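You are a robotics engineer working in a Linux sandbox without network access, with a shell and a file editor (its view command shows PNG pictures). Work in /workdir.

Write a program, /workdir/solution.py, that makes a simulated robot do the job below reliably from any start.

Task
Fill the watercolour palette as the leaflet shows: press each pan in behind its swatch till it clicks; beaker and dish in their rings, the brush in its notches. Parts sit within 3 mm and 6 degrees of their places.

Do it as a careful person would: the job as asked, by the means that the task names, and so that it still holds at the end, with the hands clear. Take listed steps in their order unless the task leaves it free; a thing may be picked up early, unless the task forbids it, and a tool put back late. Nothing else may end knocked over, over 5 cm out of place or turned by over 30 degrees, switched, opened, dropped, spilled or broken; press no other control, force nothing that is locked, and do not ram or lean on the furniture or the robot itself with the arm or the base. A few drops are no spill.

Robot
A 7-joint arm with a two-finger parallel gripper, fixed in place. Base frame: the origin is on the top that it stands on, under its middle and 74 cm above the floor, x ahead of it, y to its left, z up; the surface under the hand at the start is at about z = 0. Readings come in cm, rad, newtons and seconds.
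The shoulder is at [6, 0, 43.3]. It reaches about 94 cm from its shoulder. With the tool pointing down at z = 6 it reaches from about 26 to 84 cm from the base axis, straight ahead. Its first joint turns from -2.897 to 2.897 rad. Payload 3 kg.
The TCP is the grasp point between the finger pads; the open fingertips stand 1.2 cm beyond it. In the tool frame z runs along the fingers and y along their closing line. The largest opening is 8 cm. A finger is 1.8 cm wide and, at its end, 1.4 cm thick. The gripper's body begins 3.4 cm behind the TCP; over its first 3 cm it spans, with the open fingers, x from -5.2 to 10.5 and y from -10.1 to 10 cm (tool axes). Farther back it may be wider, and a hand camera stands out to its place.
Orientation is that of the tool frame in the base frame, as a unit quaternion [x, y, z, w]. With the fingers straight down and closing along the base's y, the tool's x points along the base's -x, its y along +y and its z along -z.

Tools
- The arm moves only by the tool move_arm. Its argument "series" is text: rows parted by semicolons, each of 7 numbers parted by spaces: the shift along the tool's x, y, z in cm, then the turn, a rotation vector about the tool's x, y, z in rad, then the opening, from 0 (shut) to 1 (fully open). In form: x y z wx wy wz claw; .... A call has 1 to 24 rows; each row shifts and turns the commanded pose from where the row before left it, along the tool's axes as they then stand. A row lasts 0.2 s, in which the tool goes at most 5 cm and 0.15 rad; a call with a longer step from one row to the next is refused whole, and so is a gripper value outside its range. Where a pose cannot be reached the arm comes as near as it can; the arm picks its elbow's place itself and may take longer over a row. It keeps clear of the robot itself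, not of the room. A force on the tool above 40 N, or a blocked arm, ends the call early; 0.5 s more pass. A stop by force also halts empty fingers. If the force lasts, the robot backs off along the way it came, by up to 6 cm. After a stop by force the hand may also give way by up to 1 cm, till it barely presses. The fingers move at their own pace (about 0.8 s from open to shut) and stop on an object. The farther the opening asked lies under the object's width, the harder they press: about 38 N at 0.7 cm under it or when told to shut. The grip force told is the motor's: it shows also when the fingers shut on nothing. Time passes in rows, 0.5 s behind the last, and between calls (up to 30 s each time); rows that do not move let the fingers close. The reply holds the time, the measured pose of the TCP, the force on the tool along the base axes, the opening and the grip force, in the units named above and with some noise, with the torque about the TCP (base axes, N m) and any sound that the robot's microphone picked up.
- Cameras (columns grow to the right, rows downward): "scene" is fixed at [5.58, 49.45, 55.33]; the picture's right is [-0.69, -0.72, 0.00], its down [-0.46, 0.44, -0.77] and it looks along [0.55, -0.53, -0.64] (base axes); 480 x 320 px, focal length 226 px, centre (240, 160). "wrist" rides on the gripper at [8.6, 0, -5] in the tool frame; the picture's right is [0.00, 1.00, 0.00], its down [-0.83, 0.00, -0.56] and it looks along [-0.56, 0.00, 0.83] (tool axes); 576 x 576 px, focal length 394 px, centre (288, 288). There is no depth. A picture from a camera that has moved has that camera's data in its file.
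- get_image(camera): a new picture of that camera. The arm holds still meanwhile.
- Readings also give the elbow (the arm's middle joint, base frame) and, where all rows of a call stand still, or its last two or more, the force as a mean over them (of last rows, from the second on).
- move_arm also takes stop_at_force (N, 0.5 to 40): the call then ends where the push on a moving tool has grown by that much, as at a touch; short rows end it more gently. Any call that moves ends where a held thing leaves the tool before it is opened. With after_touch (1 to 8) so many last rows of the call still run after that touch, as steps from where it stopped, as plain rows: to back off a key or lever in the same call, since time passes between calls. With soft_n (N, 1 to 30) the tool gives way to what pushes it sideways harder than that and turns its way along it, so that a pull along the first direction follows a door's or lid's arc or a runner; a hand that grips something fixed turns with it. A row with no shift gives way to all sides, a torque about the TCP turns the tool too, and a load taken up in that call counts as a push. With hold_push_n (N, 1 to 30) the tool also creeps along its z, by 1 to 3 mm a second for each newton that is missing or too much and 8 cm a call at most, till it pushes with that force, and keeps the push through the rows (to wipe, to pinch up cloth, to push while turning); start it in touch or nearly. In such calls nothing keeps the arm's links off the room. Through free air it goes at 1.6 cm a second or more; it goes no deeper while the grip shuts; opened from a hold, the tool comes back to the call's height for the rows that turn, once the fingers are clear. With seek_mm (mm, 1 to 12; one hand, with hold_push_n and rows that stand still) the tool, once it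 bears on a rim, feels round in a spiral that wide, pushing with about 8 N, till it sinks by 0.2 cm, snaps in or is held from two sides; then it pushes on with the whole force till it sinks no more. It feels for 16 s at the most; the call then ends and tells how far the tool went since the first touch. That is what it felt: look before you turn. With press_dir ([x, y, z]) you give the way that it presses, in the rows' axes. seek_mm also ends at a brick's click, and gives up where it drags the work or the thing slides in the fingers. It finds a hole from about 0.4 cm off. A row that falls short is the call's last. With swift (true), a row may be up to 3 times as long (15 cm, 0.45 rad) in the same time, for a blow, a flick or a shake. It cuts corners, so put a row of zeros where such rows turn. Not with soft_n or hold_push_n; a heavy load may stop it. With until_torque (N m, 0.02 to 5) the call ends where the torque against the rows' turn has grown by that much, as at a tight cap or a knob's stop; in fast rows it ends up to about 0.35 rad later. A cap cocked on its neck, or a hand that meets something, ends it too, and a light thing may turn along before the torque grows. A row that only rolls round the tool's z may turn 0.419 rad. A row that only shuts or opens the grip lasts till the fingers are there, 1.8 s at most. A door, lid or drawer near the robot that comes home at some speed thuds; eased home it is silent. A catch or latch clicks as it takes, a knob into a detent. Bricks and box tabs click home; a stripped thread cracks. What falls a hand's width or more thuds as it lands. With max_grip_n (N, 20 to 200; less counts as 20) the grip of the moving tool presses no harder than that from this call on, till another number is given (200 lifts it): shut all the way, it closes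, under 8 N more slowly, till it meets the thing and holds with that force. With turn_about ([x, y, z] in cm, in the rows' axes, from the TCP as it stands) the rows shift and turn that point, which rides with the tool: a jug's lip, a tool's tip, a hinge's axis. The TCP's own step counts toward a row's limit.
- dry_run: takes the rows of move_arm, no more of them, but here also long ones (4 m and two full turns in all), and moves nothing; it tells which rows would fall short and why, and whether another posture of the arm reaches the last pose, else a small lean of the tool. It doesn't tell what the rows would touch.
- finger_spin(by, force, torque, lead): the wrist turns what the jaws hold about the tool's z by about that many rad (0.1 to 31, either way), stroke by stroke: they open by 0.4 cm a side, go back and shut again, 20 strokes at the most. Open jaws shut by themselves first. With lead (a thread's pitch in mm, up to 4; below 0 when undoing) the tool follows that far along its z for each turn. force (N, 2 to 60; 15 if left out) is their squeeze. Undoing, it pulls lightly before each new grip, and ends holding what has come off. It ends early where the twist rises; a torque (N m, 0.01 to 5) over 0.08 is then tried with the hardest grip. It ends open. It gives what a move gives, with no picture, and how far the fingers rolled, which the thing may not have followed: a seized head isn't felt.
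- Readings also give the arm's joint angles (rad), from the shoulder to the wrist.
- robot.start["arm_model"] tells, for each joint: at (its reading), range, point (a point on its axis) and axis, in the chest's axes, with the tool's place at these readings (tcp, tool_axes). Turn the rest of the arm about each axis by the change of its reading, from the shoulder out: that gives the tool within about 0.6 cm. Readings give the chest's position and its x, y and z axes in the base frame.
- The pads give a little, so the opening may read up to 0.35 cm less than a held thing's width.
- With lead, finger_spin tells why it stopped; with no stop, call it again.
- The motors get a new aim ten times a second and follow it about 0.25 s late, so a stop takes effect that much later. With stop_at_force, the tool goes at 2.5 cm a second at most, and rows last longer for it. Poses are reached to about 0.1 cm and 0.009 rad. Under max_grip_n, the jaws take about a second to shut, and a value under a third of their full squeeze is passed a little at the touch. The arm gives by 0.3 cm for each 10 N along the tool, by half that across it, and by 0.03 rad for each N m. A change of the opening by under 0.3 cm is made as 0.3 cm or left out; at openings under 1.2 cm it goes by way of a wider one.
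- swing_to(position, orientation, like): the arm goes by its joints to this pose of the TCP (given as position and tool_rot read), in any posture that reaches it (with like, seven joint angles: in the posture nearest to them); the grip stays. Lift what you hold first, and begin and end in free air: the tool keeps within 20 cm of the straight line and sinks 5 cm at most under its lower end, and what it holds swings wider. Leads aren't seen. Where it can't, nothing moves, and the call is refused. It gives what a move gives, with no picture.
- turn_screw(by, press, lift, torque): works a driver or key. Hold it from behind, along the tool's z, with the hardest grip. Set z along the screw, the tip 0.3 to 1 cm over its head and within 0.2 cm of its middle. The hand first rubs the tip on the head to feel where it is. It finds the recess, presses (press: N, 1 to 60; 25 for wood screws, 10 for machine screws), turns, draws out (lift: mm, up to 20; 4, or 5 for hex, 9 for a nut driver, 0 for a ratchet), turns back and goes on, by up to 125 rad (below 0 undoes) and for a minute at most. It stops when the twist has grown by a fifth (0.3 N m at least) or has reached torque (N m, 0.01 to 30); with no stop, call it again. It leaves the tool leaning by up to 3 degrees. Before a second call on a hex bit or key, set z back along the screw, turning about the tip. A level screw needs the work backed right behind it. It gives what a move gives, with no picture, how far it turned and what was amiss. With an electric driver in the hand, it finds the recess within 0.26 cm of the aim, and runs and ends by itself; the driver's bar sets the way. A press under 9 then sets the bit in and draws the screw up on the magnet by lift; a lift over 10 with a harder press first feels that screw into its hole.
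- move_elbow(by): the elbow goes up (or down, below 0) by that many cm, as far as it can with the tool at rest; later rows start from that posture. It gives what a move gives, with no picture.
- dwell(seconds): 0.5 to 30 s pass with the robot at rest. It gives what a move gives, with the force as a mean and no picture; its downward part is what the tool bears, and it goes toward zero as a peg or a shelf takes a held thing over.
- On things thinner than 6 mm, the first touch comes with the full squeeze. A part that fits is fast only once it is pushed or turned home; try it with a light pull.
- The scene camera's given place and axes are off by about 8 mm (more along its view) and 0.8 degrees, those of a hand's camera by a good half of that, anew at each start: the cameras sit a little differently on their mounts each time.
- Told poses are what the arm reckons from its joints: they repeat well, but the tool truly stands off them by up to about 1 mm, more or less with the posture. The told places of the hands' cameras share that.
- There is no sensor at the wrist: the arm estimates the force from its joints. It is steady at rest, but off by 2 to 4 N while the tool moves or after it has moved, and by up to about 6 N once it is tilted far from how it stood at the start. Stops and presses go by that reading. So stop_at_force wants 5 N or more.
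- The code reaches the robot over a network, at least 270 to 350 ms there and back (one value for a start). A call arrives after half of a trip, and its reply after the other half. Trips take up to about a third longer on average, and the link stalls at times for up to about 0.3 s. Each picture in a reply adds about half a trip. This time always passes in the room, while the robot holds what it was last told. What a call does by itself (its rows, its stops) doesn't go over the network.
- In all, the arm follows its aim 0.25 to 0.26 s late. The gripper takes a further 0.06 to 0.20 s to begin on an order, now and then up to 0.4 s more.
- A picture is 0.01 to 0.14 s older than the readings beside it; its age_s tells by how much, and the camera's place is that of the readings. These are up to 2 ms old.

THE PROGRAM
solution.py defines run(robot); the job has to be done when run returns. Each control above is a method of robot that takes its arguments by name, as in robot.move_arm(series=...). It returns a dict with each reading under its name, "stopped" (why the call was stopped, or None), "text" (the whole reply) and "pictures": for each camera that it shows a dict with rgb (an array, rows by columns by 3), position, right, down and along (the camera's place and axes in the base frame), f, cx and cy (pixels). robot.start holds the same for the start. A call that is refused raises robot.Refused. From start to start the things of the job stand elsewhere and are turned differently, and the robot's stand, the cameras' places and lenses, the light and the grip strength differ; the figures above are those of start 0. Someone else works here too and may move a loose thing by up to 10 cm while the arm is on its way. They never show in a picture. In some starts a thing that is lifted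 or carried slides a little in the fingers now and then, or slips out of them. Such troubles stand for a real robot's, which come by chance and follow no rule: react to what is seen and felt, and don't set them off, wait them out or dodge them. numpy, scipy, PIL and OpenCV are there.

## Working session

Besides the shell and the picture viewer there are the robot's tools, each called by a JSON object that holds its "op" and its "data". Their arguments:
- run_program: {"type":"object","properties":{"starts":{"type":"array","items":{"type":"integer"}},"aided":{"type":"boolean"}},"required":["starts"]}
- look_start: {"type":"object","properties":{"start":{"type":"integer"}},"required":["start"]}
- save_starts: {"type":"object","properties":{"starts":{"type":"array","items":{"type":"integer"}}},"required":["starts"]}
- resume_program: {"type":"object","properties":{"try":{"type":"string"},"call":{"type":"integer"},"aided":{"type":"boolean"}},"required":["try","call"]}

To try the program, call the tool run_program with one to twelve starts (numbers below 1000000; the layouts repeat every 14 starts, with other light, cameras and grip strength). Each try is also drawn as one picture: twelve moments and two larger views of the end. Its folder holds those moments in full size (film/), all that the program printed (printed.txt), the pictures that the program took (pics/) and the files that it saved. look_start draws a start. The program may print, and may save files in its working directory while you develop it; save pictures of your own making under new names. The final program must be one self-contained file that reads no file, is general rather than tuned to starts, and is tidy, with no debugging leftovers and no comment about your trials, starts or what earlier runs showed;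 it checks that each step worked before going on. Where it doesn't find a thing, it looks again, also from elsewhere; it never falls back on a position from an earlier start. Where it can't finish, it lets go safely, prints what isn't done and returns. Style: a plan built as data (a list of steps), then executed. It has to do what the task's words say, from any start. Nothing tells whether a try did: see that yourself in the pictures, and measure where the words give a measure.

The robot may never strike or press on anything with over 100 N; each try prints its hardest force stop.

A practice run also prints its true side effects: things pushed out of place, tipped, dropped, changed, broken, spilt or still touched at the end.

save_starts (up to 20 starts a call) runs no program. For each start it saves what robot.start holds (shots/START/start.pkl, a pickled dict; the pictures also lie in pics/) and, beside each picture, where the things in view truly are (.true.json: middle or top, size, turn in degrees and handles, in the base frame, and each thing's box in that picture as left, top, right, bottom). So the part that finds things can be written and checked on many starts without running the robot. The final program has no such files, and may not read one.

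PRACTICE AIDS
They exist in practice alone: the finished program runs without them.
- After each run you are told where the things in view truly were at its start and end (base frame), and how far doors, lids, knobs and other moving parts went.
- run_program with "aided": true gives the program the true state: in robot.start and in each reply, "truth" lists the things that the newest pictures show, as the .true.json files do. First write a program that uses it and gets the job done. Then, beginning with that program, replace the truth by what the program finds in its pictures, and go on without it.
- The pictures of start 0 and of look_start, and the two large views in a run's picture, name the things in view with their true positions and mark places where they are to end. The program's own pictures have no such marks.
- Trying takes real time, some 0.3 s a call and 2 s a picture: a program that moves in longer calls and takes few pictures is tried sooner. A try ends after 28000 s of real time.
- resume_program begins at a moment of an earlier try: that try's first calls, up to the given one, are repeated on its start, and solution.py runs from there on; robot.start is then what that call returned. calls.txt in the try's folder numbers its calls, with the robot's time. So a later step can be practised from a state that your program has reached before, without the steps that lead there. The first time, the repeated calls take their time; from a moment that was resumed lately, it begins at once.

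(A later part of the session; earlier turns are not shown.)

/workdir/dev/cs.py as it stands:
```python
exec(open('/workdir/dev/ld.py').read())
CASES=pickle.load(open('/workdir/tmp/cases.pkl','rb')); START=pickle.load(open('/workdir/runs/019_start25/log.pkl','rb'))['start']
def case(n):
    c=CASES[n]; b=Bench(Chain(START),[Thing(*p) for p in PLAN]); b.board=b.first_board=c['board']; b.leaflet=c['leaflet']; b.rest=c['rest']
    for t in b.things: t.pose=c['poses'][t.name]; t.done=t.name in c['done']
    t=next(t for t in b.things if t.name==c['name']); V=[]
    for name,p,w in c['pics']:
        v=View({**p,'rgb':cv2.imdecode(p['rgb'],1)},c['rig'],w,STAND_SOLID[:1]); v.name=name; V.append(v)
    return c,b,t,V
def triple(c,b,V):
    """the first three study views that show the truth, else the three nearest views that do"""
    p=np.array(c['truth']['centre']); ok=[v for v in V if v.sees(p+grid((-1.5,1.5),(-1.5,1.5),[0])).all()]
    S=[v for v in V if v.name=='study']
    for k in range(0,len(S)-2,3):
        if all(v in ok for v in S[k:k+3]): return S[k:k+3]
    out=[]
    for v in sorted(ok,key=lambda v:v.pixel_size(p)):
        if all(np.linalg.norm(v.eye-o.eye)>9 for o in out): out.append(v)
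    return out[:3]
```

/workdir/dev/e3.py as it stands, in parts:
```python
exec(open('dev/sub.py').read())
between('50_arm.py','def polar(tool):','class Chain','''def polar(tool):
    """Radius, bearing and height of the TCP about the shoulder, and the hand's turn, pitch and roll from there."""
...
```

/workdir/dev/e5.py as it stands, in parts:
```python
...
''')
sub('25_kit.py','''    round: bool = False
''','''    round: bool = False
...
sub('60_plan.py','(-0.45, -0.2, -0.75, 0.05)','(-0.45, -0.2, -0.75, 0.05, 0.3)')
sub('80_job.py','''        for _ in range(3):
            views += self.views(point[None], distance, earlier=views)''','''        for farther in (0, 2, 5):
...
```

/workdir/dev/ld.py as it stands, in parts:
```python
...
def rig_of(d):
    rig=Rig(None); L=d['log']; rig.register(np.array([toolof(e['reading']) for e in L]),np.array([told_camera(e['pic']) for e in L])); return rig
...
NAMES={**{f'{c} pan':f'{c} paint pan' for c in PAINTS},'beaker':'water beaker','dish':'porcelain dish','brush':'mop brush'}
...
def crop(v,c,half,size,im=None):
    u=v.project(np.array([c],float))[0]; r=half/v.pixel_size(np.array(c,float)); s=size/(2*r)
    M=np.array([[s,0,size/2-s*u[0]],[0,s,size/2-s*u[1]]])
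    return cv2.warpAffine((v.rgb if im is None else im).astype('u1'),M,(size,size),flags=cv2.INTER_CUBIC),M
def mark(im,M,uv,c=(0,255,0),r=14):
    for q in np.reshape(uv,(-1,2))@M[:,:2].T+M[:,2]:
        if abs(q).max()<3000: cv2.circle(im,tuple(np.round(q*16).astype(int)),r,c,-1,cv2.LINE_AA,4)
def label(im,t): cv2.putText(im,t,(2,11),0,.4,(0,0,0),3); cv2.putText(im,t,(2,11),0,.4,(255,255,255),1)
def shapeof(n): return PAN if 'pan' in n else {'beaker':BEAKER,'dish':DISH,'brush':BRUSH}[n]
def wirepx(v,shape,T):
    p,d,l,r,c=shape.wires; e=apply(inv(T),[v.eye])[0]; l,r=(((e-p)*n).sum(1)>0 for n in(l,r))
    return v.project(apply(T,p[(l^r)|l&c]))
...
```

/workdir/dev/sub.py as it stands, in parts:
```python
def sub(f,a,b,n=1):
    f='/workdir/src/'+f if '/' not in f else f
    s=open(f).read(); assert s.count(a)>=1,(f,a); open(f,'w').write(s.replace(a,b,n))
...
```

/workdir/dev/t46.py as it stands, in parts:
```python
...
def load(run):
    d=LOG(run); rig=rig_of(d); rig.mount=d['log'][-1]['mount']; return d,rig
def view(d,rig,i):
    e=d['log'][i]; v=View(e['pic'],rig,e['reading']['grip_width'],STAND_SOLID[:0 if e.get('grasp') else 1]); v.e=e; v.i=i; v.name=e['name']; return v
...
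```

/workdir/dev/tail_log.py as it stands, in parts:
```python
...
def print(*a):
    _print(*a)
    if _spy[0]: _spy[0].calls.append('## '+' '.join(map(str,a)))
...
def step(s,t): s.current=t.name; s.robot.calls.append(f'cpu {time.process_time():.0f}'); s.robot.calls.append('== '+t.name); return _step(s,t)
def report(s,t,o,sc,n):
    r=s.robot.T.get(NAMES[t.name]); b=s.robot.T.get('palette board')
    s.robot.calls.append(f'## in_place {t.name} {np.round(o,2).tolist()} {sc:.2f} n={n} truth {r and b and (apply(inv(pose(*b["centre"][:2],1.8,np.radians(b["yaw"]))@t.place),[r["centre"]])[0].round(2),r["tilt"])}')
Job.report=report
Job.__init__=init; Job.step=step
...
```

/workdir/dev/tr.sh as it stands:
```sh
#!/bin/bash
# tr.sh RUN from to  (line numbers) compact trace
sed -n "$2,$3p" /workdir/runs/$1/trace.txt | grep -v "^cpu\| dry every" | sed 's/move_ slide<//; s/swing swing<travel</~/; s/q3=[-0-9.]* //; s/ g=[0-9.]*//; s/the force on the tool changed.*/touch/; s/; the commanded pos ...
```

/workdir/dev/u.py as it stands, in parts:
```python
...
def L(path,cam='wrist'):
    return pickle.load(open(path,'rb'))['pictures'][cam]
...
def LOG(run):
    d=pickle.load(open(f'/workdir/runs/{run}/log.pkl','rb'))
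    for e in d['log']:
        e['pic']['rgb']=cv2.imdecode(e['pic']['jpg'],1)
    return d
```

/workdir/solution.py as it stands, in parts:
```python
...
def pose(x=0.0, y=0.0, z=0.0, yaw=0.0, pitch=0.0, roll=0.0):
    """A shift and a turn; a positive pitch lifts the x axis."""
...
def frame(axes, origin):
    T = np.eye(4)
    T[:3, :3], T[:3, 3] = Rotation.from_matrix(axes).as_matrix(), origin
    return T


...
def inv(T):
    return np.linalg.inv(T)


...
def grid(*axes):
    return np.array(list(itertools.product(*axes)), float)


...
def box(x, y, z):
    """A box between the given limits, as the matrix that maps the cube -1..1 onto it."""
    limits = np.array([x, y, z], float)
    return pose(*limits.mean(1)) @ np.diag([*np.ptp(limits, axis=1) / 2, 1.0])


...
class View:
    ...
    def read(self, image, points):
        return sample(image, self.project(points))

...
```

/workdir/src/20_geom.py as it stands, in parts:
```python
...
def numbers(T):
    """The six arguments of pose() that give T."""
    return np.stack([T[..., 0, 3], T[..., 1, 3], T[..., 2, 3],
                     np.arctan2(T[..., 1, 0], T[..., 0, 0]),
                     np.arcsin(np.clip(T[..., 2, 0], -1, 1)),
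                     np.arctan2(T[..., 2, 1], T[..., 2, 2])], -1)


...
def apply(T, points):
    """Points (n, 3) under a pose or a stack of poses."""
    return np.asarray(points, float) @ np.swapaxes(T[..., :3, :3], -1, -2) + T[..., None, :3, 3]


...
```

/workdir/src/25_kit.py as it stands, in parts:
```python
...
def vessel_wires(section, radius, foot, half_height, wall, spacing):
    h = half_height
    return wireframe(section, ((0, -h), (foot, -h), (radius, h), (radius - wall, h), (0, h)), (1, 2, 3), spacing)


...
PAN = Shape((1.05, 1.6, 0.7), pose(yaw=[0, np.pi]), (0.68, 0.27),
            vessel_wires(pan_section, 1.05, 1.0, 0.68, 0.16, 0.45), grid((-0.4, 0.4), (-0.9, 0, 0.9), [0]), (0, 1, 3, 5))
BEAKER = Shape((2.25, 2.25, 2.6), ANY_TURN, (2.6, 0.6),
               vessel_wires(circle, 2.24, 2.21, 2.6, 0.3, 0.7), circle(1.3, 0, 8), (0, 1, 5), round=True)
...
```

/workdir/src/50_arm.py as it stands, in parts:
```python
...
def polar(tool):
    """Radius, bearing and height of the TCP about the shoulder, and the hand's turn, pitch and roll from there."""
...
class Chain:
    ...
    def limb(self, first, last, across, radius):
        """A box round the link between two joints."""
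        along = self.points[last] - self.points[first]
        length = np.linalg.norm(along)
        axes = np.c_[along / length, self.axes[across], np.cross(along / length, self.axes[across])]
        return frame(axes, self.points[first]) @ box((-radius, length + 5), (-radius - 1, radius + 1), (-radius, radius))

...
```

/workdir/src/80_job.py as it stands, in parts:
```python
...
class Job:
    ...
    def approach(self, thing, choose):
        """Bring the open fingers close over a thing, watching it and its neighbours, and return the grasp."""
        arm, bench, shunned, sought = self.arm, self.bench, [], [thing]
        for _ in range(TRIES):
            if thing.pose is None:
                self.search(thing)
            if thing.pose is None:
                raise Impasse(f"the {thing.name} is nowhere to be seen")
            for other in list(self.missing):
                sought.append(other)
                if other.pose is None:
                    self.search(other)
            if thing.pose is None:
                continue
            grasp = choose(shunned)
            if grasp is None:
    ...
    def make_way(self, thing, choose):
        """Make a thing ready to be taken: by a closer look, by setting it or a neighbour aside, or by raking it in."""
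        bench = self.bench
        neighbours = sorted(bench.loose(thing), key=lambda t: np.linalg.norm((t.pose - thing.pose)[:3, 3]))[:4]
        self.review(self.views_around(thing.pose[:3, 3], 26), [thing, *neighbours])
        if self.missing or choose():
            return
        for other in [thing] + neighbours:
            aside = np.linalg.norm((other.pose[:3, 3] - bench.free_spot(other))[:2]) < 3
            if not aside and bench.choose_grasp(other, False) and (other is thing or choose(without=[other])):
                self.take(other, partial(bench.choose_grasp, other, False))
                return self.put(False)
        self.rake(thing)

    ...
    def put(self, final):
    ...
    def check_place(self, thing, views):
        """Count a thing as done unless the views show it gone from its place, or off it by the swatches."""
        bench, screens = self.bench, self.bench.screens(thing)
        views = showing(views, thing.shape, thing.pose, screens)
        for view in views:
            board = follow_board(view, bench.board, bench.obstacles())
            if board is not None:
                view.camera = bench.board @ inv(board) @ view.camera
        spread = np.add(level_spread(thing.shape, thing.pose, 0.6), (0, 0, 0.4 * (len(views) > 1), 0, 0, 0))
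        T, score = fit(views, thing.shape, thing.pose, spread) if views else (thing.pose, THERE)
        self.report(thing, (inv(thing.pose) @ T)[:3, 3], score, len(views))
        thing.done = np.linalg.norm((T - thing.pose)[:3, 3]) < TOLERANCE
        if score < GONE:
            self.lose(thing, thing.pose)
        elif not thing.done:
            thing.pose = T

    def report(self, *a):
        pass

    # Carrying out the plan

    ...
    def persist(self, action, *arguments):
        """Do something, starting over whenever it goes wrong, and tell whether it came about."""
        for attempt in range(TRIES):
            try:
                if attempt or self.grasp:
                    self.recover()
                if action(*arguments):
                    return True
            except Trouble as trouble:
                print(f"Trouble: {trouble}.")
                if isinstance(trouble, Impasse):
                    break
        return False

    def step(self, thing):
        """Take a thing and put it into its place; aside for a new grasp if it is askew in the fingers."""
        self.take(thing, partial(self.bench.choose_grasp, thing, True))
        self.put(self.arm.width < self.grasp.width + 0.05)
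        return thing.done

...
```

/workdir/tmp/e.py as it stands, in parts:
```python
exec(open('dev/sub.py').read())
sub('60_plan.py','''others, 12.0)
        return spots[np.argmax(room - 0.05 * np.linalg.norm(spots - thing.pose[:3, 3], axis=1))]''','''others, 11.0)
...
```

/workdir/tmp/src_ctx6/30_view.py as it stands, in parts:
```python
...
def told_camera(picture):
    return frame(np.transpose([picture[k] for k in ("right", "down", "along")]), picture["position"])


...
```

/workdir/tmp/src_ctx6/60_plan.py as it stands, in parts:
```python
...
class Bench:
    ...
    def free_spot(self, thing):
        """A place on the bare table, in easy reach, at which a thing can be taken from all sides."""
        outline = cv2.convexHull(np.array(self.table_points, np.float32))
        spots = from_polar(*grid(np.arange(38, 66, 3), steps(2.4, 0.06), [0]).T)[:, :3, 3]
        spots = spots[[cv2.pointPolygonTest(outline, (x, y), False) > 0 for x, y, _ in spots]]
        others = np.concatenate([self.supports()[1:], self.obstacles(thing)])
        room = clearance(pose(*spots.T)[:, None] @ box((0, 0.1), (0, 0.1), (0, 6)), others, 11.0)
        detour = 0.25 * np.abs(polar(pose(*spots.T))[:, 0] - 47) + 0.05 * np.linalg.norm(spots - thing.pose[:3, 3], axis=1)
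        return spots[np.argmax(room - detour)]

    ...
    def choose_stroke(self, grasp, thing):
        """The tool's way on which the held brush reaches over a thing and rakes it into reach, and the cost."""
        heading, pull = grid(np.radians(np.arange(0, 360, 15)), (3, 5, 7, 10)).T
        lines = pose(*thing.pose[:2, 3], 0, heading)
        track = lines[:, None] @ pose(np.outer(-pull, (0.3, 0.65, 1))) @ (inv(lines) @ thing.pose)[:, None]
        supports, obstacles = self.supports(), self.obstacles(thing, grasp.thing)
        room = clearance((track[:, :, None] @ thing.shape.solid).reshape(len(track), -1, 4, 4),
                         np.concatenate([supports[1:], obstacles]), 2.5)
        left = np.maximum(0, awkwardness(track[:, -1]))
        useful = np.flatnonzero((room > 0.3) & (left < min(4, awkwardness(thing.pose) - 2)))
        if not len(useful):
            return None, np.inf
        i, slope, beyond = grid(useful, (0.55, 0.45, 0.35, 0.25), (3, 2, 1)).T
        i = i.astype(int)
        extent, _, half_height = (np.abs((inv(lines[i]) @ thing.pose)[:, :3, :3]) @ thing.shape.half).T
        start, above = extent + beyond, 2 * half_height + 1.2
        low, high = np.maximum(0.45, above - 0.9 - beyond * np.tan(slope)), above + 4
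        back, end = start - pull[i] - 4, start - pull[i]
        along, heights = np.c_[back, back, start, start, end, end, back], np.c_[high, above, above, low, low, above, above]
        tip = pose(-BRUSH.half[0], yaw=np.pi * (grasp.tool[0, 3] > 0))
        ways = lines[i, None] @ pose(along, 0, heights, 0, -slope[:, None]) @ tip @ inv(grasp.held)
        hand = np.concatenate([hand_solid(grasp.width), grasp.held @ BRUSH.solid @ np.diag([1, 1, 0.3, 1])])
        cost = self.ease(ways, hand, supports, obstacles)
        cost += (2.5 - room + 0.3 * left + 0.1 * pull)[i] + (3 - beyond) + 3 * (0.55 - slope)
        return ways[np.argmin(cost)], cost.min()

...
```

```bash
cd /workdir && for r in 43 44 46 48 54; do echo "$r: $(grep '^== \|grip<take' runs/022_start$r/trace.txt | sed 's/.* w=\([0-9.]*\) .*/\1/; s/== //; s/ pan//' | paste -sd' ')"; done
```

```text
43: yellow 3.1 orange 3.1 red 2.0 red 3.1 pink 2.0 pink 3.1 purple 3.1 blue 2.0 blue 3.1 teal 3.1 green 3.1 brown 3.1 black 3.1 grey 3.1 white 3.1 beaker 4.35 dish 5.22 brush 1.07
44: yellow 2.02 orange 3.1 red 2.02 red 3.13 pink 3.1 purple 3.13 blue 3.1 teal 2.02 green 3.13 brown 3.13 black 3.13 grey 3.13 white 3.1 beaker 4.36 dish 5.33 brush 1.08
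46: yellow 3.13 orange 2.02 orange 3.13 red 3.13 pink 2.02 pink 3.13 purple 3.13 blue 3.13 teal 2.02 green 3.13 green 2.02 green 3.13 brown 3.13 black 3.13 grey 3.13 white 2.02 white 3.13 beaker 4.47 dish 5.21 brush 1.11
48: yellow 2.0 orange 3.09 red 4.45 3.09 pink 3.12 purple 3.12 blue 2.0 blue 3.09 teal 3.12 green 3.12 brown 3.09 black 3.12 grey 3.12 white 3.12 beaker 4.34 dish 5.28 brush 1.09
54: yellow 3.13 orange 3.13 orange 3.13 red 3.13 pink 3.13 purple 3.13 blue 3.13 teal 3.13 green 3.13 brown 3.13 black 3.13 grey 3.13 white 3.13 white 3.13 beaker 4.43 dish 5.42 brush 1.12
```

```bash
cd /workdir && cat > tmp/edit.py <<'EOF'
exec(open('dev/sub.py').read())
sub('80_job.py','''        self.put(self.arm.width < self.grasp.width + 0.05)
''','''        askew = thing.shape is PAN and self.arm.width > self.grasp.width + 0.05
        self.put(final=not askew)
''')
sub('80_job.py','self.put(False)','self.put(final=False)',9)
sub('80_job.py','''        self.report(thing, (inv(thing.pose) @ T)[:3, 3], score, len(views))
''','')
sub('80_job.py','''    def report(self, *a):
        pass

''','')
sub('80_job.py','except Trouble as trouble:','except (Trouble, self.robot.Refused) as trouble:')
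sub('60_plan.py','''        heading, pull = grid(np.radians(np.arange(0, 360, 15)), (3, 5, 7, 10)).T
''','''        if thing.pose is None:
            return None, np.inf
        heading, pull = grid(np.radians(np.arange(0, 360, 15)), (3, 5, 7, 10)).T
''')
sub('25_kit.py','''            vessel_wires(pan_section, 1.05, 1.0, 0.68, 0.16, 0.45), grid((-0.4, 0.4), (-0.9, 0, 0.9), [0]), (0, 1, 3, 5))''','''            vessel_wires(pan_section, 1.05, 1.0, 0.68, 0.16, 0.45), grid((-0.4, 0.4), (-0.9, 0, 0.9), [0]),
            (0, 1, 3, 5))''')
sub('50_arm.py','''        return frame(axes, self.points[first]) @ box((-radius, length + 5), (-radius - 1, radius + 1), (-radius, radius))''','''        around = box((-radius, length + 5), (-radius - 1, radius + 1), (-radius, radius))
        return frame(axes, self.points[first]) @ around''')
sub('60_plan.py','''        detour = 0.25 * np.abs(polar(pose(*spots.T))[:, 0] - 47) + 0.05 * np.linalg.norm(spots - thing.pose[:3, 3], axis=1)
        return spots[np.argmax(room - detour)]''','''        off_mid_reach = np.abs(polar(pose(*spots.T))[:, 0] - 47)
        detour = np.linalg.norm(spots - thing.pose[:3, 3], axis=1)
        return spots[np.argmax(room - 0.25 * off_mid_reach - 0.05 * detour)]''')
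sub('60_plan.py','''        along, heights = np.c_[back, back, start, start, end, end, back], np.c_[high, above, above, low, low, above, above]
''','''        along = np.c_[back, back, start, start, end, end, back]
        heights = np.c_[high, above, above, low, low, above, above]
''')
sub('dev/tail_log.py','''def report(s,t,o,sc,n):
''','''_check=Job.check_place; _fit=fit; _last=[None]
def fit(*a,**k): _last[0]=_fit(*a,**k); return _last[0]
def report(s,t,views):
    P=t.pose; _last[0]=(P,0); _check(s,t,views); o=(inv(P)@_last[0][0])[:3,3]; sc=_last[0][1]; n=len(views)
''')
sub('dev/tail_log.py','Job.report=report','Job.check_place=report')
EOF
python tmp/edit.py; dev/build.sh; python - <<'EOF'
import ast,re,collections
s=open('/workdir/solution.py').read(); t=ast.parse(s)
names=collections.Counter(re.findall(r'[A-Za-z_]\w*',s))
defs=set()
for n in ast.walk(t):
    if isinstance(n,(ast.FunctionDef,ast.ClassDef)): defs.add(n.name)
    if isinstance(n,ast.Name) and isinstance(n.ctx,ast.Store): defs.add(n.id)
    if isinstance(n,ast.alias): defs.add(n.asname or n.name)
    if isinstance(n,ast.Attribute) and isinstance(n.ctx,ast.Store): defs.add(n.attr)
print([d for d in defs if names[d]<2])
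for f in ast.walk(t):
    if isinstance(f,ast.FunctionDef):
        st={n.id for n in ast.walk(f) if isinstance(n,ast.Name) and isinstance(n.ctx,ast.Store)}|{a.arg for a in f.args.args}
        ld={n.id for n in ast.walk(f) if isinstance(n,ast.Name) and isinstance(n.ctx,ast.Load)}
        if st-ld-{'_','self'}: print(f.name,st-ld-{'_'})
EOF
awk 'length>120{print FNR": "length}' solution.py; cp solution.py tmp/solution_v1.py; dev/build.sh log
```

```text
1703 solution.py
['run']
1758 solution.py
```

{"op": "run_program", "data": {"starts": [56,59,63,64,65,66,57,60], "aided": true}}

```text
start 56: the program ran to its end; ended at 559 s after 358 calls; force stops 0; side effects: none; picture: runs/024_start56/film.png
truly, at the start (base frame, cm): water beaker middle [46.3, -27.5, 2.6], turned -5.0 degrees; porcelain dish middle [46.8, -13.0, 1.0], turned -144.0 degrees; yellow paint pan middle [42.8, -6.2, 0.7], turned -108.0 degrees; red paint pan middle [28.9, -11.6, 0.7], turned -131.0 degrees; purple paint pan middle [27.3, 6.2, 0.7], turned -135.0 degrees; green paint pan middle [34.9, -5.9, 0.7], turned -154.0 degrees; black paint pan middle [36.9, -12.4, 0.7], turned 50.0 degrees; grey paint pan middle [28.7, 17.3, 0.7], turned -131.0 degrees; leaflet middle [78.4, -5.0, 13.3], turned -128.0 degrees; palette board middle [53.0, 10.6, 1.8], turned -135.0 degrees
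truly, at the end (base frame, cm): water beaker middle [50.4, -0.4, 4.4], turned -20.0 degrees; porcelain dish middle [45.0, 5.0, 2.8], turned -174.0 degrees; mop brush middle [47.9, 16.5, 3.2], turned -135.0 degrees; yellow paint pan middle [65.0, 14.7, 2.5], turned -135.0 degrees; orange paint pan middle [62.9, 12.6, 2.5], turned -135.0 degrees; red paint pan middle [60.9, 10.6, 2.5], turned -135.0 degrees; pink paint pan middle [58.8, 8.5, 2.5], turned -135.0 degrees; purple paint pan middle [56.8, 6.5, 2.5], turned -135.0 degrees; blue paint pan middle [54.7, 4.4, 2.5], turned -135.0 degrees; teal paint pan middle [60.0, 19.6, 2.5], turned 45.0 degrees; green paint pan middle [58.0, 17.6, 2.5], turned -135.0 degrees; brown paint pan middle [55.9, 15.5, 2.5], turned -135.0 degrees; black paint pan middle [53.9, 13.5, 2.5], turned 45.0 degrees; grey paint pan middle [51.8, 11.4, 2.5], turned -135.0 degrees; white paint pan middle [49.8, 9.4, 2.5], turned -135.0 degrees; palette board middle [53.2, 10.6, 1.8], turned -135.0 degrees
The palette is filled.
real 664 s, cpu 32 s

start 59: the program ran to its end; ended at 610 s after 377 calls; force stops 0; side effects: none; picture: runs/024_start59/film.png
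truly, at the start (base frame, cm): water beaker middle [44.9, -5.0, 2.6], turned -90.0 degrees; mop brush middle [76.4, 30.0, 1.9], turned -129.0 degrees; yellow paint pan middle [40.6, -0.3, 0.7], turned -139.0 degrees; leaflet middle [71.2, -4.8, 13.3], turned -127.0 degrees; palette board middle [53.0, 17.7, 1.8], turned -135.0 degrees
truly, at the end (base frame, cm): water beaker middle [50.5, 6.8, 4.4], turned -75.0 degrees; porcelain dish middle [44.9, 12.1, 2.8], turned 130.0 degrees; mop brush middle [48.0, 23.7, 3.2], turned -135.0 degrees; yellow paint pan middle [65.0, 21.9, 2.5], turned 45.0 degrees; orange paint pan middle [62.9, 19.8, 2.5], turned -135.0 degrees; red paint pan middle [60.9, 17.8, 2.5], turned -135.0 degrees; pink paint pan middle [58.8, 15.7, 2.5], turned -135.0 degrees; purple paint pan middle [56.8, 13.6, 2.5], turned -135.0 degrees; blue paint pan middle [54.7, 11.6, 2.5], turned -135.0 degrees; teal paint pan middle [60.0, 26.8, 2.5], turned -135.0 degrees; green paint pan middle [57.9, 24.8, 2.5], turned -134.0 degrees; brown paint pan middle [55.9, 22.7, 2.5], turned -135.0 degrees; black paint pan middle [53.9, 20.6, 2.5], turned -135.0 degrees; grey paint pan middle [51.8, 18.6, 2.5], turned -135.0 degrees; white paint pan middle [49.8, 16.5, 2.5], turned -135.0 degrees; palette board middle [53.2, 17.8, 1.8], turned -135.0 degrees
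The palette is filled.
real 741 s, cpu 42 s

start 63: the program ran to its end; ended at 855 s after 493 calls; force stops 0; side effects: none; picture: runs/024_start63/film.png
truly, at the start (base frame, cm): water beaker middle [43.1, 27.6, 2.6], turned -18.0 degrees; porcelain dish middle [32.2, 28.7, 1.0], turned -79.0 degrees; mop brush middle [32.2, 76.5, 1.9], turned -101.0 degrees; yellow paint pan middle [35.9, 22.0, 0.7], turned 60.0 degrees; orange paint pan middle [22.8, 80.5, 0.7], turned -65.0 degrees; red paint pan middle [21.8, 21.6, 0.7], turned -91.0 degrees; pink paint pan middle [22.4, 70.4, 0.7], turned -96.0 degrees; purple paint pan middle [3.2, 36.6, 0.7], turned -88.0 degrees; blue paint pan middle [9.1, 70.7, 0.7], turned -93.0 degrees; teal paint pan middle [11.3, 64.0, 0.7], turned -98.0 degrees; green paint pan middle [24.5, 26.3, 0.7], turned -124.0 degrees; brown paint pan middle [16.5, 74.5, 0.7], turned -2.0 degrees; black paint pan middle [22.7, 12.9, 0.7], turned -68.0 degrees; grey paint pan middle [10.4, 37.6, 0.7], turned -94.0 degrees; white paint pan middle [8.0, 77.5, 0.7], turned -106.0 degrees; palette board middle [25.0, 50.0, 1.8], turned -90.0 degrees
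truly, at the end (base frame, cm): water beaker middle [30.9, 40.4, 4.4], turned -124.0 degrees; porcelain dish middle [23.4, 40.3, 2.8], turned -169.0 degrees; mop brush middle [17.4, 50.6, 3.2], turned -90.0 degrees; yellow paint pan middle [30.7, 61.3, 2.5], turned 90.0 degrees; orange paint pan middle [30.6, 58.4, 2.5], turned -90.0 degrees; red paint pan middle [30.6, 55.5, 2.5], turned -90.0 degrees; pink paint pan middle [30.6, 52.6, 2.5], turned -90.0 degrees; purple paint pan middle [30.6, 49.7, 2.5], turned -90.0 degrees; blue paint pan middle [30.6, 46.8, 2.5], turned -90.0 degrees; teal paint pan middle [23.7, 61.3, 2.5], turned -90.0 degrees; green paint pan middle [23.6, 58.4, 2.5], turned 89.0 degrees; brown paint pan middle [23.6, 55.5, 2.5], turned 90.0 degrees; black paint pan middle [23.6, 52.6, 2.5], turned -90.0 degrees; grey paint pan middle [23.6, 49.7, 2.5], turned -90.0 degrees; white paint pan middle [23.6, 46.8, 2.5], turned 90.0 degrees; palette board middle [25.1, 50.1, 1.8], turned -90.0 degrees
Trouble: the white pan is not in the fingers.
The palette is filled.
real 983 s, cpu 80 s

start 64: the program ran to its end; ended at 706 s after 410 calls; force stops 0; side effects: none; picture: runs/024_start64/film.png
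truly, at the start (base frame, cm): water beaker middle [40.0, 2.9, 2.6], turned 178.0 degrees; porcelain dish middle [40.8, -10.4, 1.0], turned -164.0 degrees; mop brush middle [77.8, 43.8, 1.9], turned -135.0 degrees; yellow paint pan middle [27.7, 19.9, 0.7], turned -164.0 degrees; orange paint pan middle [71.7, 50.2, 0.7], turned -101.0 degrees; red paint pan middle [33.1, -1.6, 0.7], turned -152.0 degrees; pink paint pan middle [67.7, 39.5, 0.7], turned 60.0 degrees; purple paint pan middle [28.9, 29.8, 0.7], turned -129.0 degrees; blue paint pan middle [50.8, 49.3, 0.7], turned -98.0 degrees; teal paint pan middle [60.3, 45.6, 0.7], turned -104.0 degrees; green paint pan middle [35.2, 10.7, 0.7], turned -143.0 degrees; brown paint pan middle [59.9, 54.4, 0.7], turned -138.0 degrees; black paint pan middle [27.5, 11.1, 0.7], turned -121.0 degrees; grey paint pan middle [30.8, 15.2, 0.7], turned -131.0 degrees; white paint pan middle [59.7, 61.7, 0.7], turned -81.0 degrees; palette board middle [53.0, 24.8, 1.8], turned -135.0 degrees
truly, at the end (base frame, cm): water beaker middle [50.2, 13.8, 4.4], turned 148.0 degrees; porcelain dish middle [44.8, 19.2, 2.8], turned 46.0 degrees; mop brush middle [48.0, 30.7, 3.2], turned -135.0 degrees; yellow paint pan middle [64.9, 28.8, 2.5], turned -135.0 degrees; orange paint pan middle [62.8, 26.8, 2.5], turned -134.0 degrees; red paint pan middle [60.8, 24.7, 2.5], turned -135.0 degrees; pink paint pan middle [58.7, 22.7, 2.5], turned 44.0 degrees; purple paint pan middle [56.7, 20.6, 2.5], turned -135.0 degrees; blue paint pan middle [54.6, 18.6, 2.5], turned -135.0 degrees; teal paint pan middle [59.9, 33.8, 2.5], turned -135.0 degrees; green paint pan middle [57.9, 31.7, 2.5], turned -135.0 degrees; brown paint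 pan middle [55.8, 29.7, 2.5], turned 45.0 degrees; black paint pan middle [53.8, 27.6, 2.5], turned -135.0 degrees; grey paint pan middle [51.7, 25.6, 2.5], turned -135.0 degrees; white paint pan middle [49.7, 23.5, 2.5], turned 45.0 degrees; palette board middle [53.1, 24.8, 1.8], turned -135.0 degrees
The palette is filled.
real 830 s, cpu 43 s

start 65: the program ran to its end; ended at 649 s after 394 calls; force stops 0; side effects: none; picture: runs/024_start65/film.png
truly, at the start (base frame, cm): water beaker middle [23.8, -18.7, 2.6], turned 166.0 degrees; porcelain dish middle [39.7, -14.5, 1.0], turned 72.0 degrees; mop brush middle [77.9, 22.7, 1.9], turned -159.0 degrees; yellow paint pan middle [45.0, -6.5, 0.7], turned -136.0 degrees; orange paint pan middle [75.1, 30.9, 0.7], turned -144.0 degrees; red paint pan middle [27.4, -12.3, 0.7], turned -137.0 degrees; pink paint pan middle [65.9, 26.3, 0.7], turned -117.0 degrees; purple paint pan middle [32.3, -11.5, 0.7], turned -140.0 degrees; blue paint pan middle [56.4, 36.6, 0.7], turned 113.0 degrees; teal paint pan middle [60.5, 28.9, 0.7], turned -132.0 degrees; green paint pan middle [37.3, -2.4, 0.7], turned -126.0 degrees; brown paint pan middle [50.1, 40.7, 0.7], turned 66.0 degrees; black paint pan middle [26.1, 11.9, 0.7], turned -133.0 degrees; grey paint pan middle [30.1, 8.9, 0.7], turned -120.0 degrees; white paint pan middle [71.0, 28.9, 0.7], turned -128.0 degrees; palette board middle [53.0, 10.6, 1.8], turned -135.0 degrees
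truly, at the end (base frame, cm): water beaker middle [50.4, -0.5, 4.4], turned -164.0 degrees; porcelain dish middle [45.0, 4.9, 2.8], turned -62.0 degrees; mop brush middle [47.9, 16.3, 3.2], turned -135.0 degrees; yellow paint pan middle [65.0, 14.7, 2.5], turned -135.0 degrees; orange paint pan middle [62.9, 12.6, 2.5], turned -135.0 degrees; red paint pan middle [60.9, 10.6, 2.5], turned -135.0 degrees; pink paint pan middle [58.8, 8.5, 2.5], turned -135.0 degrees; purple paint pan middle [56.8, 6.5, 2.5], turned -135.0 degrees; blue paint pan middle [54.7, 4.4, 2.5], turned 45.0 degrees; teal paint pan middle [60.0, 19.6, 2.5], turned -135.0 degrees; green paint pan middle [58.0, 17.6, 2.5], turned -135.0 degrees; brown paint pan middle [55.9, 15.5, 2.5], turned 45.0 degrees; black paint pan middle [53.9, 13.5, 2.5], turned -135.0 degrees; grey paint pan middle [51.8, 11.4, 2.5], turned -135.0 degrees; white paint pan middle [49.8, 9.4, 2.5], turned -135.0 degrees; palette board middle [53.2, 10.6, 1.8], turned -135.0 degrees
The palette is filled.
real 747 s, cpu 35 s

start 66: the program ran to its end; ended at 2593 s after 1060 calls; force stops 1, the hardest at 40 N; side effects: none; picture: runs/024_start66/film.png
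truly, at the start (base frame, cm): water beaker middle [28.4, -18.8, 2.6], turned 177.0 degrees; porcelain dish middle [45.7, -15.4, 1.0], turned 14.0 degrees; mop brush middle [75.0, 25.2, 1.9], turned -136.0 degrees; yellow paint pan middle [40.1, -8.4, 0.7], turned -152.0 degrees; orange paint pan middle [75.1, 34.9, 0.7], turned -115.0 degrees; pink paint pan middle [65.1, 25.5, 0.7], turned -12.0 degrees; purple paint pan middle [27.7, 13.0, 0.7], turned -126.0 degrees; blue paint pan middle [51.9, 33.3, 0.7], turned -150.0 degrees; teal paint pan middle [59.4, 30.8, 0.7], turned -138.0 degrees; green paint pan middle [35.4, -3.8, 0.7], turned -139.0 degrees; brown paint pan middle [53.8, 41.5, 0.7], turned -117.0 degrees; black paint pan middle [24.8, -9.5, 0.7], turned -160.0 degrees; white paint pan middle [68.2, 40.4, 0.7], turned -81.0 degrees
truly, at the end (base frame, cm): water beaker middle [50.4, -0.4, 4.4], turned -168.0 degrees; porcelain dish middle [45.0, 5.0, 2.8], turned -16.0 degrees; mop brush middle [48.0, 16.3, 3.2], turned -135.0 degrees; yellow paint pan middle [64.9, 14.6, 2.5], turned -135.0 degrees; orange paint pan middle [62.9, 12.5, 2.5], turned -135.0 degrees; red paint pan middle [60.8, 10.5, 2.5], turned -135.0 degrees; pink paint pan middle [58.8, 8.4, 2.5], turned -135.0 degrees; purple paint pan middle [56.7, 6.4, 2.5], turned -135.0 degrees; blue paint pan middle [54.7, 4.3, 2.5], turned -135.0 degrees; teal paint pan middle [60.0, 19.5, 2.5], turned -135.0 degrees; green paint pan middle [57.9, 17.5, 2.5], turned -135.0 degrees; brown paint pan middle [55.9, 15.4, 2.5], turned -135.0 degrees; black paint pan middle [53.8, 13.4, 2.5], turned 45.0 degrees; grey paint pan middle [51.8, 11.3, 2.5], turned -135.0 degrees; white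 paint pan middle [49.7, 9.3, 2.5], turned -135.0 degrees; palette board middle [53.1, 10.6, 1.8], turned -135.0 degrees
Trouble: the black pan is not in the fingers.
Trouble: the fingers did not shut on the black pan as they should.
Trouble: the black pan is nowhere to be seen.
Trouble: the grey pan does not go into its place.
Trouble: the grey pan does not go into its place.
Trouble: the grey pan does not go into its place.
Trouble: the grey pan does not go into its place.
Trouble: the grey pan does not go into its place.
Trouble: the grey pan does not go into its place.
Trouble: there is no way to take the black pan.
Trouble: the black pan is not in the fingers.
The palette is filled.
real 3518 s, cpu 846 s

start 57: the program ran to its end; ended at 675 s after 411 calls; force stops 0; side effects: none; picture: runs/024_start57/film.png
truly, at the start (base frame, cm): water beaker middle [51.3, -5.6, 2.6], turned 8.0 degrees; mop brush middle [83.1, 28.2, 1.9], turned -111.0 degrees; red paint pan middle [45.1, -0.4, 0.7], turned -143.0 degrees; pink paint pan middle [53.4, 37.3, 0.7], turned -147.0 degrees; blue paint pan middle [60.3, 38.1, 0.7], turned -125.0 degrees; teal paint pan middle [71.8, 36.2, 0.7], turned -123.0 degrees; palette board middle [53.0, 17.7, 1.8], turned -135.0 degrees; leaflet middle [78.9, 0.6, 13.3], turned -134.0 degrees; spare brush rest middle [83.3, 28.8, 1.2], turned -111.0 degrees
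truly, at the end (base frame, cm): water beaker middle [50.3, 6.7, 4.4], turned 24.0 degrees; porcelain dish middle [45.0, 12.1, 2.8], turned 159.0 degrees; mop brush middle [48.0, 23.5, 3.2], turned -135.0 degrees; yellow paint pan middle [64.9, 21.8, 2.5], turned -135.0 degrees; orange paint pan middle [62.9, 19.7, 2.5], turned 45.0 degrees; red paint pan middle [60.8, 17.7, 2.5], turned -135.0 degrees; pink paint pan middle [58.8, 15.6, 2.5], turned -135.0 degrees; purple paint pan middle [56.7, 13.5, 2.5], turned -135.0 degrees; blue paint pan middle [54.7, 11.5, 2.5], turned -135.0 degrees; teal paint pan middle [60.0, 26.7, 2.5], turned -135.0 degrees; green paint pan middle [57.9, 24.7, 2.5], turned -135.0 degrees; brown paint pan middle [55.9, 22.6, 2.5], turned -135.0 degrees; black paint pan middle [53.8, 20.5, 2.5], turned -135.0 degrees; grey paint pan middle [51.8, 18.5, 2.5], turned -135.0 degrees; white paint pan middle [49.7, 16.4, 2.5], turned -135.0 degrees; palette board middle [53.1, 17.7, 1.8], turned -135.0 degrees
The palette is filled.
real 792 s, cpu 42 s

start 60: the program ran to its end; ended at 731 s after 422 calls; force stops 0; side effects: none; picture: runs/024_start60/film.png
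truly, at the start (base frame, cm): water beaker middle [76.7, 19.1, 2.6], turned 105.0 degrees; porcelain dish middle [62.8, 39.8, 1.0], turned -73.0 degrees; mop brush middle [7.1, 37.0, 1.9], turned 14.0 degrees; yellow paint pan middle [55.0, 38.5, 0.7], turned -33.0 degrees; orange paint pan middle [2.3, 29.5, 0.7], turned 0.0 degrees; red paint pan middle [61.8, 29.7, 0.7], turned -30.0 degrees; pink paint pan middle [15.9, 30.6, 0.7], turned -12.0 degrees; purple paint pan middle [58.4, 14.2, 0.7], turned -8.0 degrees; blue paint pan middle [15.4, 17.9, 0.7], turned 28.0 degrees; teal paint pan middle [9.6, 29.4, 0.7], turned 19.0 degrees; green paint pan middle [53.6, 32.8, 0.7], turned 17.0 degrees; brown paint pan middle [15.8, 24.1, 0.7], turned 175.0 degrees; black paint pan middle [70.3, 19.1, 0.7], turned -13.0 degrees; grey paint pan middle [47.9, 9.9, 0.7], turned -20.0 degrees; white paint pan middle [6.7, 24.1, 0.7], turned -7.0 degrees; palette board middle [35.0, 30.0, 1.8], turned 0.0 degrees
truly, at the end (base frame, cm): water beaker middle [45.0, 35.9, 4.4], turned 180.0 degrees; porcelain dish middle [44.9, 28.3, 2.8], turned -28.0 degrees; mop brush middle [34.6, 22.4, 3.2], turned 0.0 degrees; yellow paint pan middle [23.9, 35.7, 2.5], turned 0.0 degrees; orange paint pan middle [26.8, 35.7, 2.5], turned 180.0 degrees; red paint pan middle [29.7, 35.7, 2.5], turned -1.0 degrees; pink paint pan middle [32.6, 35.7, 2.5], turned -1.0 degrees; purple paint pan middle [35.5, 35.7, 2.5], turned 0.0 degrees; blue paint pan middle [38.4, 35.6, 2.5], turned 0.0 degrees; teal paint pan middle [23.9, 28.7, 2.5], turned -1.0 degrees; green paint pan middle [26.8, 28.7, 2.5], turned -180.0 degrees; brown paint pan middle [29.7, 28.7, 2.5], turned 180.0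 degrees; black paint pan middle [32.6, 28.7, 2.5], turned 180.0 degrees; grey paint pan middle [35.5, 28.7, 2.5], turned 180.0 degrees; white paint pan middle [38.4, 28.6, 2.5], turned 180.0 degrees; palette board middle [35.1, 30.2, 1.8], turned 0.0 degrees
The palette is filled.
real 879 s, cpu 49 s
```

```bash
cd /workdir; cat > dev/t56.py <<'EOF'
import sys; run,name,a,b=sys.argv[1:5]; sys.argv=sys.argv[:1]; __name__='x'
exec(open('/workdir/dev/t46.py').read())
d,rig=load(run); L=d['log']; ims=[]; last=None
i0=next(i for i,e in enumerate(L) if e['current']==name)
for i in range(i0+int(a),min(len(L),i0+int(b))):
    e=L[i]; t=next((t for t in e['truth'] or [] if t['name']==NAMES[name]),None)
    if not t: continue
    T=e['poses'][name]; key=(tuple(t['centre']),T is None)
    if key!=last: print(i,e['current'],e['name'],apply(inv(e['board']),[t['centre']])[0].round(1),t['tilt'],t['yaw'],None if T is None else (numbers(inv(e['board'])@T)).round(2)); k=0
    last=key; k+=1
    if k<=3 and len(ims)<24:
        v=view(d,rig,i); im,M=crop(v,t['centre'],3.5 if 'pan' in name else 10,160)
        if T is not None and not e['grasp']: mark(im,M,wirepx(v,shapeof(name),T))
        label(im,f"{i} {e['name'][:6]}"); ims.append(im)
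ims+=[ims[0]*0]*(-len(ims)%8); cv2.imwrite('tmp/a.png',np.vstack([np.hstack(ims[i:i+8]) for i in range(0,len(ims),8)])[...,::-1])
EOF
python dev/t56.py 024_start66 "black pan" 0 400 | head -30; n=$(grep -n "black pan is not in" runs/024_start66/trace.txt | head -1 | cut -d: -f1); dev/tr.sh 024_start66 $((n-3)) $((n+22)) 110
```

```text
267 443s slide<take p=[27.54, -7.77, 8.11] F=[-0.2, 2.6, 0.4] w=3.15 
268 445s ~carry p=[42.36, -1.27, 8.16] F=[0.2, 2.6, 0.3] w=3.15 
269 447s ~carry p=[52.88, 10.83, 8.19] F=[0.0, 2.2, 1.1] w=0.0 stopped: the held thing left the tool
## Trouble: the black pan is not in the fingers.
270 448s recover<persist p=[53.61, 11.44, 10.13] F=[0.3, 2.0, 0.3] w=0.0 
== black pan
271 449s ~looks_from p=[54.49, 11.09, 15.96] F=[0.8, 1.4, -0.2] w=0.0 
272 pic 64 search
273 454s ~looks_from p=[47.93, 0.68, 14.23] F=[1.0, 0.1, 0.2] w=0.0 
274 pic 65 search
275 457s ~looks_from p=[64.33, 4.0, 16.14] F=[-0.1, 0.3, 0.6] w=0.0 
276 pic 66 search
277 486s ~looks_from p=[58.39, 5.6, 25.31] F=[0.3, 1.5, -1.2] w=0.0 
278 pic 67 leads
279 492s ~looks_from p=[62.83, 15.12, 19.41] F=[0.4, 1.2, -0.4] w=0.0 
280 pic 68 search
281 495s ~looks_from p=[50.29, 11.83, 17.65] F=[0.8, 1.2, 0.5] w=0.0 
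282 pic 69 search
283 500s ~looks_from p=[72.86, 8.36, 19.5] F=[0.5, 0.2, -1.4] w=0.0 
284 pic 70 search
285 530s ~looks_from p=[76.29, 29.1, 17.57] F=[0.3, 0.2, 0.7] w=0.0 
286 pic 71 search
287 535s ~looks_from p=[80.92, 28.87, 19.49] F=[-0.2, 0.3, 0.4] w=0.0 
288 pic 72 search
289 541s ~looks_from p=[66.51, 36.4, 17.7] F=[0.2, 0.5, 0.4] w=0.0 Traceback (most recent call last):
  File "/workdir/dev/t56.py", line 3, in <module>
    d,rig=load(run); L=d['log']; ims=[]; last=None
          ~~~~^^^^^
  File "<string>", line 3, in load
  File "/workdir/dev/u.py", line 24, in LOG
    d=pickle.load(open(f'/workdir/runs/{run}/log.pkl','rb'))
                  ~~~~^^^^^^^^^^^^^^^^^^^^^^^^^^^^^^^^^^^^^
FileNotFoundError: [Errno 2] No such file or directory: '/workdir/runs/<function run at 0x7f62c3975620>/log.pkl'
```

View /workdir/tmp/a.png

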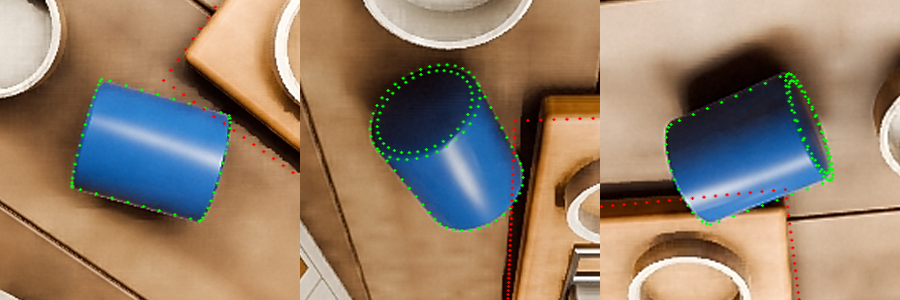

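```bash
cd /workdir && sed -i 's/^import sys; run,name,a,b=/import sys; RUN,name,a,b=/; s/d,rig=load(run)/d,rig=load(RUN)/' dev/t56.py && python dev/t56.py 024_start66 "black pan" 0 400 | head -30
```

```text
62 black pan approach [34.3 -5.7 -1.1] 0 -160.0 [34.23 -5.74 -1.11  2.71  0.    0.  ]
64 black pan search [-0.9  2.   1.2] 70 113.0 None
105 black pan approach [-0.9  2.   1.2] 70 113.0 [-31.66 -10.53   0.03   0.94  -0.14   3.03]
107 black pan search [-0.9  2.   1.2] 70 113.0 None
153 grey pan carry [-0.6  2.3  1.1] 90 65.0 None
157 grey pan carry [-0.6  2.3  1.1] 90 66.0 None
161 grey pan carry [-0.7  2.3  1.1] 90 67.0 None
165 grey pan carry [-0.8  2.4  1.1] 90 69.0 None
169 grey pan carry [-0.7  2.3  1.1] 90 70.0 None
177 grey pan put [-0.7  2.7  1.1] 90 82.0 None
246 black pan make_way [-0.8  2.7  1.1] 90 142.0 [-0.58  1.9   0.67  1.96  1.5  -0.38]
256 black pan carry [ -6.4 -22.5   5.2] 165 -5.0 [-0.66  2.66  0.67  1.93  1.5  -0.38]
257 black pan search [ -6.4 -22.2  -1.1] 180 -5.0 None
260 black pan approach [ -6.4 -22.2  -1.1] 180 -5.0 [ -6.39 -22.18  -1.1    2.25   0.     3.14]
262 black pan carry [ -6.  -22.8   5.9] 99 41.0 [ -6.25 -22.13  -1.1    2.25   0.     3.14]
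263 black pan search [ -6.1 -22.6  -0.2] 90 41.0 None
266 black pan approach [ -6.1 -22.6  -0.2] 90 41.0 [ -6.12 -22.65  -0.2   -0.03   0.     1.57]
268 black pan search [-12.1 -12.4  -0.2] 90 13.0 None
271 black pan approach [-12.1 -12.4  -0.2] 90 13.0 [-12.12 -12.35  -0.2    2.59   0.    -1.57]
273 black pan carry [ -6.  -22.8   5.2] 169 86.0 [-12.12 -12.29  -0.2    2.58   0.    -1.57]
274 black pan search [ -5.9 -22.5  -1.1] 180 86.0 None
277 black pan approach [ -5.9 -22.5  -1.1] 180 86.0 [ -6.   -22.43  -1.1    0.7    0.     3.14]
279 black pan carry [ -6.1 -22.8   5.2] 90 -113.0 [ -5.93 -22.44  -1.1    0.7    0.     3.14]
280 black pan search [ -6.  -22.8  -0.7] 90 -3.0 None
283 black pan approach [ -6.  -22.8  -0.7] 90 -3.0 [ -6.02 -22.84  -0.75   2.31   1.57   0.  ]
285 black pan carry [ -6.1 -22.8   5.1] 11 -4.0 [ -6.12 -22.82  -0.75   2.29   1.57   0.  ]
286 black pan search [ -6.  -22.8  -1.1] 0 -4.0 None
289 black pan approach [ -6.  -22.8  -1.1] 0 -4.0 [ -5.96 -22.82  -1.1    2.29   0.     0.  ]
291 black pan carry [-2.5 -1.5  4.9] 0 45.0 [ -5.98 -22.81  -1.1    2.28   0.     0.  ]
292 black pan put [-2.5 -1.6  0.7] 0 45.0 [-2.5  -1.5   0.7   3.14  0.    0.  ]
```

View /workdir/tmp/a.png

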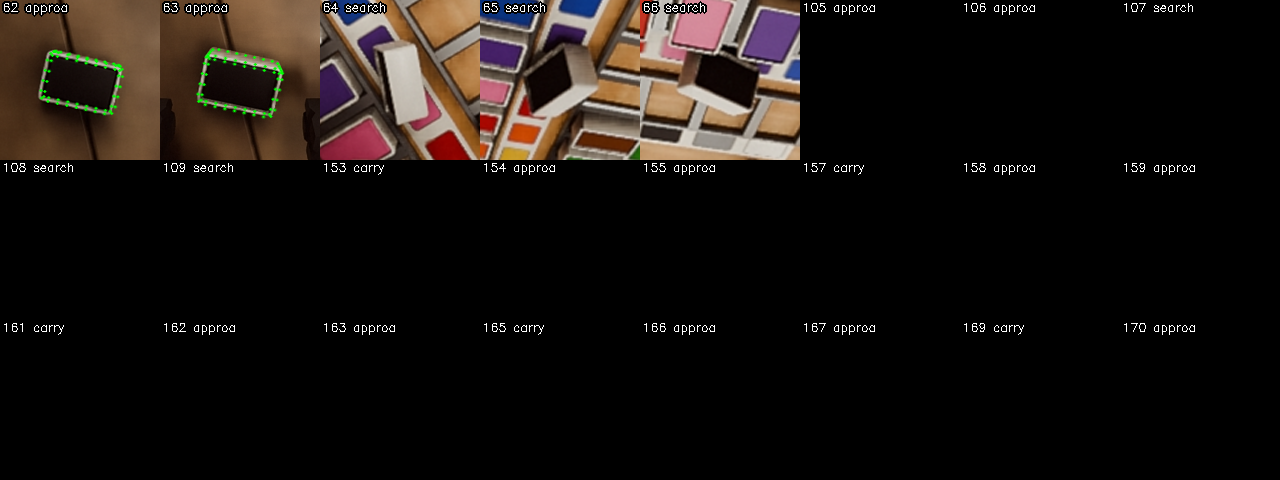

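```bash
cd /workdir && cat > dev/cases2.py <<'EOF'
# appends to tmp/cases2.pkl the first three search pictures of each episode
exec(open('/workdir/dev/ld.py').read())
import os
out=pickle.load(open('tmp/cases2.pkl','rb')) if os.path.exists('tmp/cases2.pkl') else []
for RUN in sys.argv[1:]:
    d=LOG(RUN); L=d['log']; rig=rig_of(d); rig.mount=L[-1]['mount']; first=next(x for x in L if x['current'])
    for i in range(1,len(L)-2):
        e=L[i]; name=e['current']
        if e['name']!='search' or L[i-1]['name'] in('search','leads') or e['poses'][name] is not None: continue
        T=[t for x in L[i:i+3] for t in x['truth'] or [] if t['name']==NAMES[name]]
        if not T or any(c['run']==RUN and c['name']==name and np.allclose(c['truth']['centre'],T[0]['centre'],atol=.3) for c in out): continue
        cam=told_camera(e['pic']); aim=cam[:3,3]-cam[:3,2]*cam[2,3]/cam[2,2]
        out.append(dict(run=RUN,i=i,name=name,truth=T[0],rig=rig,board=e['board'],leaflet=e['leaflet'],poses=e['poses'],done=e['done'],rest=first['poses']['brush'],aim=aim,
            pics=[('study',{**x['pic'],'rgb':cv2.imencode('.png',x['pic']['rgb'])[1]},x['reading']['grip_width']) for x in L[i:i+3]]))
pickle.dump(out,open('tmp/cases2.pkl','wb'))
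print('; '.join(f"{53+n} {c['run'][9:]} {c['name'].split()[0]} t{c['truth']['tilt']} z{c['truth']['centre'][2]} d{np.linalg.norm((c['aim']-c['truth']['centre'])[:2]):.0f}" for n,c in enumerate(out)))
EOF
python dev/cases2.py 021_start31 021_start36 022_start46 022_start47 022_start54 024_start63 024_start66 && sed -i "s#^CASES=pickle.load(open('/workdir/tmp/cases.pkl','rb'));#CASES=pickle.load(open('/workdir/tmp/cases.pkl','rb'))+pickle.load(open('/workdir/tmp/cases2.pkl','rb'));#" dev/cs.py
```

```text
53 31 orange t168 z2.8 d2; 54 31 orange t90 z1.6 d0; 55 31 orange t0 z0.7 d0; 56 31 purple t14 z2.8 d2; 57 31 teal t90 z3.1 d0; 58 31 teal t90 z1.1 d1; 59 31 teal t0 z0.7 d0; 60 31 teal t0 z0.7 d8; 61 31 black t16 z2.9 d0; 62 31 white t90 z2.9 d8; 63 31 white t0 z0.7 d0; 64 31 beaker t0 z4.4 d0; 65 31 dish t0 z1.0 d0; 66 31 brush t60 z2.4 d6; 67 36 yellow t0 z0.7 d6; 68 36 orange t90 z1.6 d6; 69 36 orange t90 z1.1 d8; 70 36 orange t90 z1.1 d0; 71 36 purple t13 z2.9 d3; 72 36 teal t0 z3.0 d1; 73 36 black t180 z2.5 d3; 74 36 black t90 z1.6 d0; 75 36 black t0 z0.7 d0; 76 36 white t90 z1.1 d9; 77 46 yellow t0 z0.7 d8; 78 46 orange t0 z3.0 d3; 79 46 green t0 z0.7 d6; 80 47 purple t9 z2.8 d3; 81 47 dish t0 z1.0 d10; 82 54 white t0 z0.7 d3; 83 63 black t0 z0.7 d8; 84 63 white t180 z0.7 d5; 85 63 white t90 z1.1 d0; 86 63 white t0 z0.7 d0; 87 66 purple t0 z0.7 d5; 88 66 black t70 z3.0 d3; 89 66 black t90 z2.9 d3; 90 66 black t180 z0.7 d1; 91 66 black t90 z1.6 d0; 92 66 black t90 z1.6 d11; 93 66 black t180 z0.7 d0; 94 66 black t90 z1.1 d0
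```

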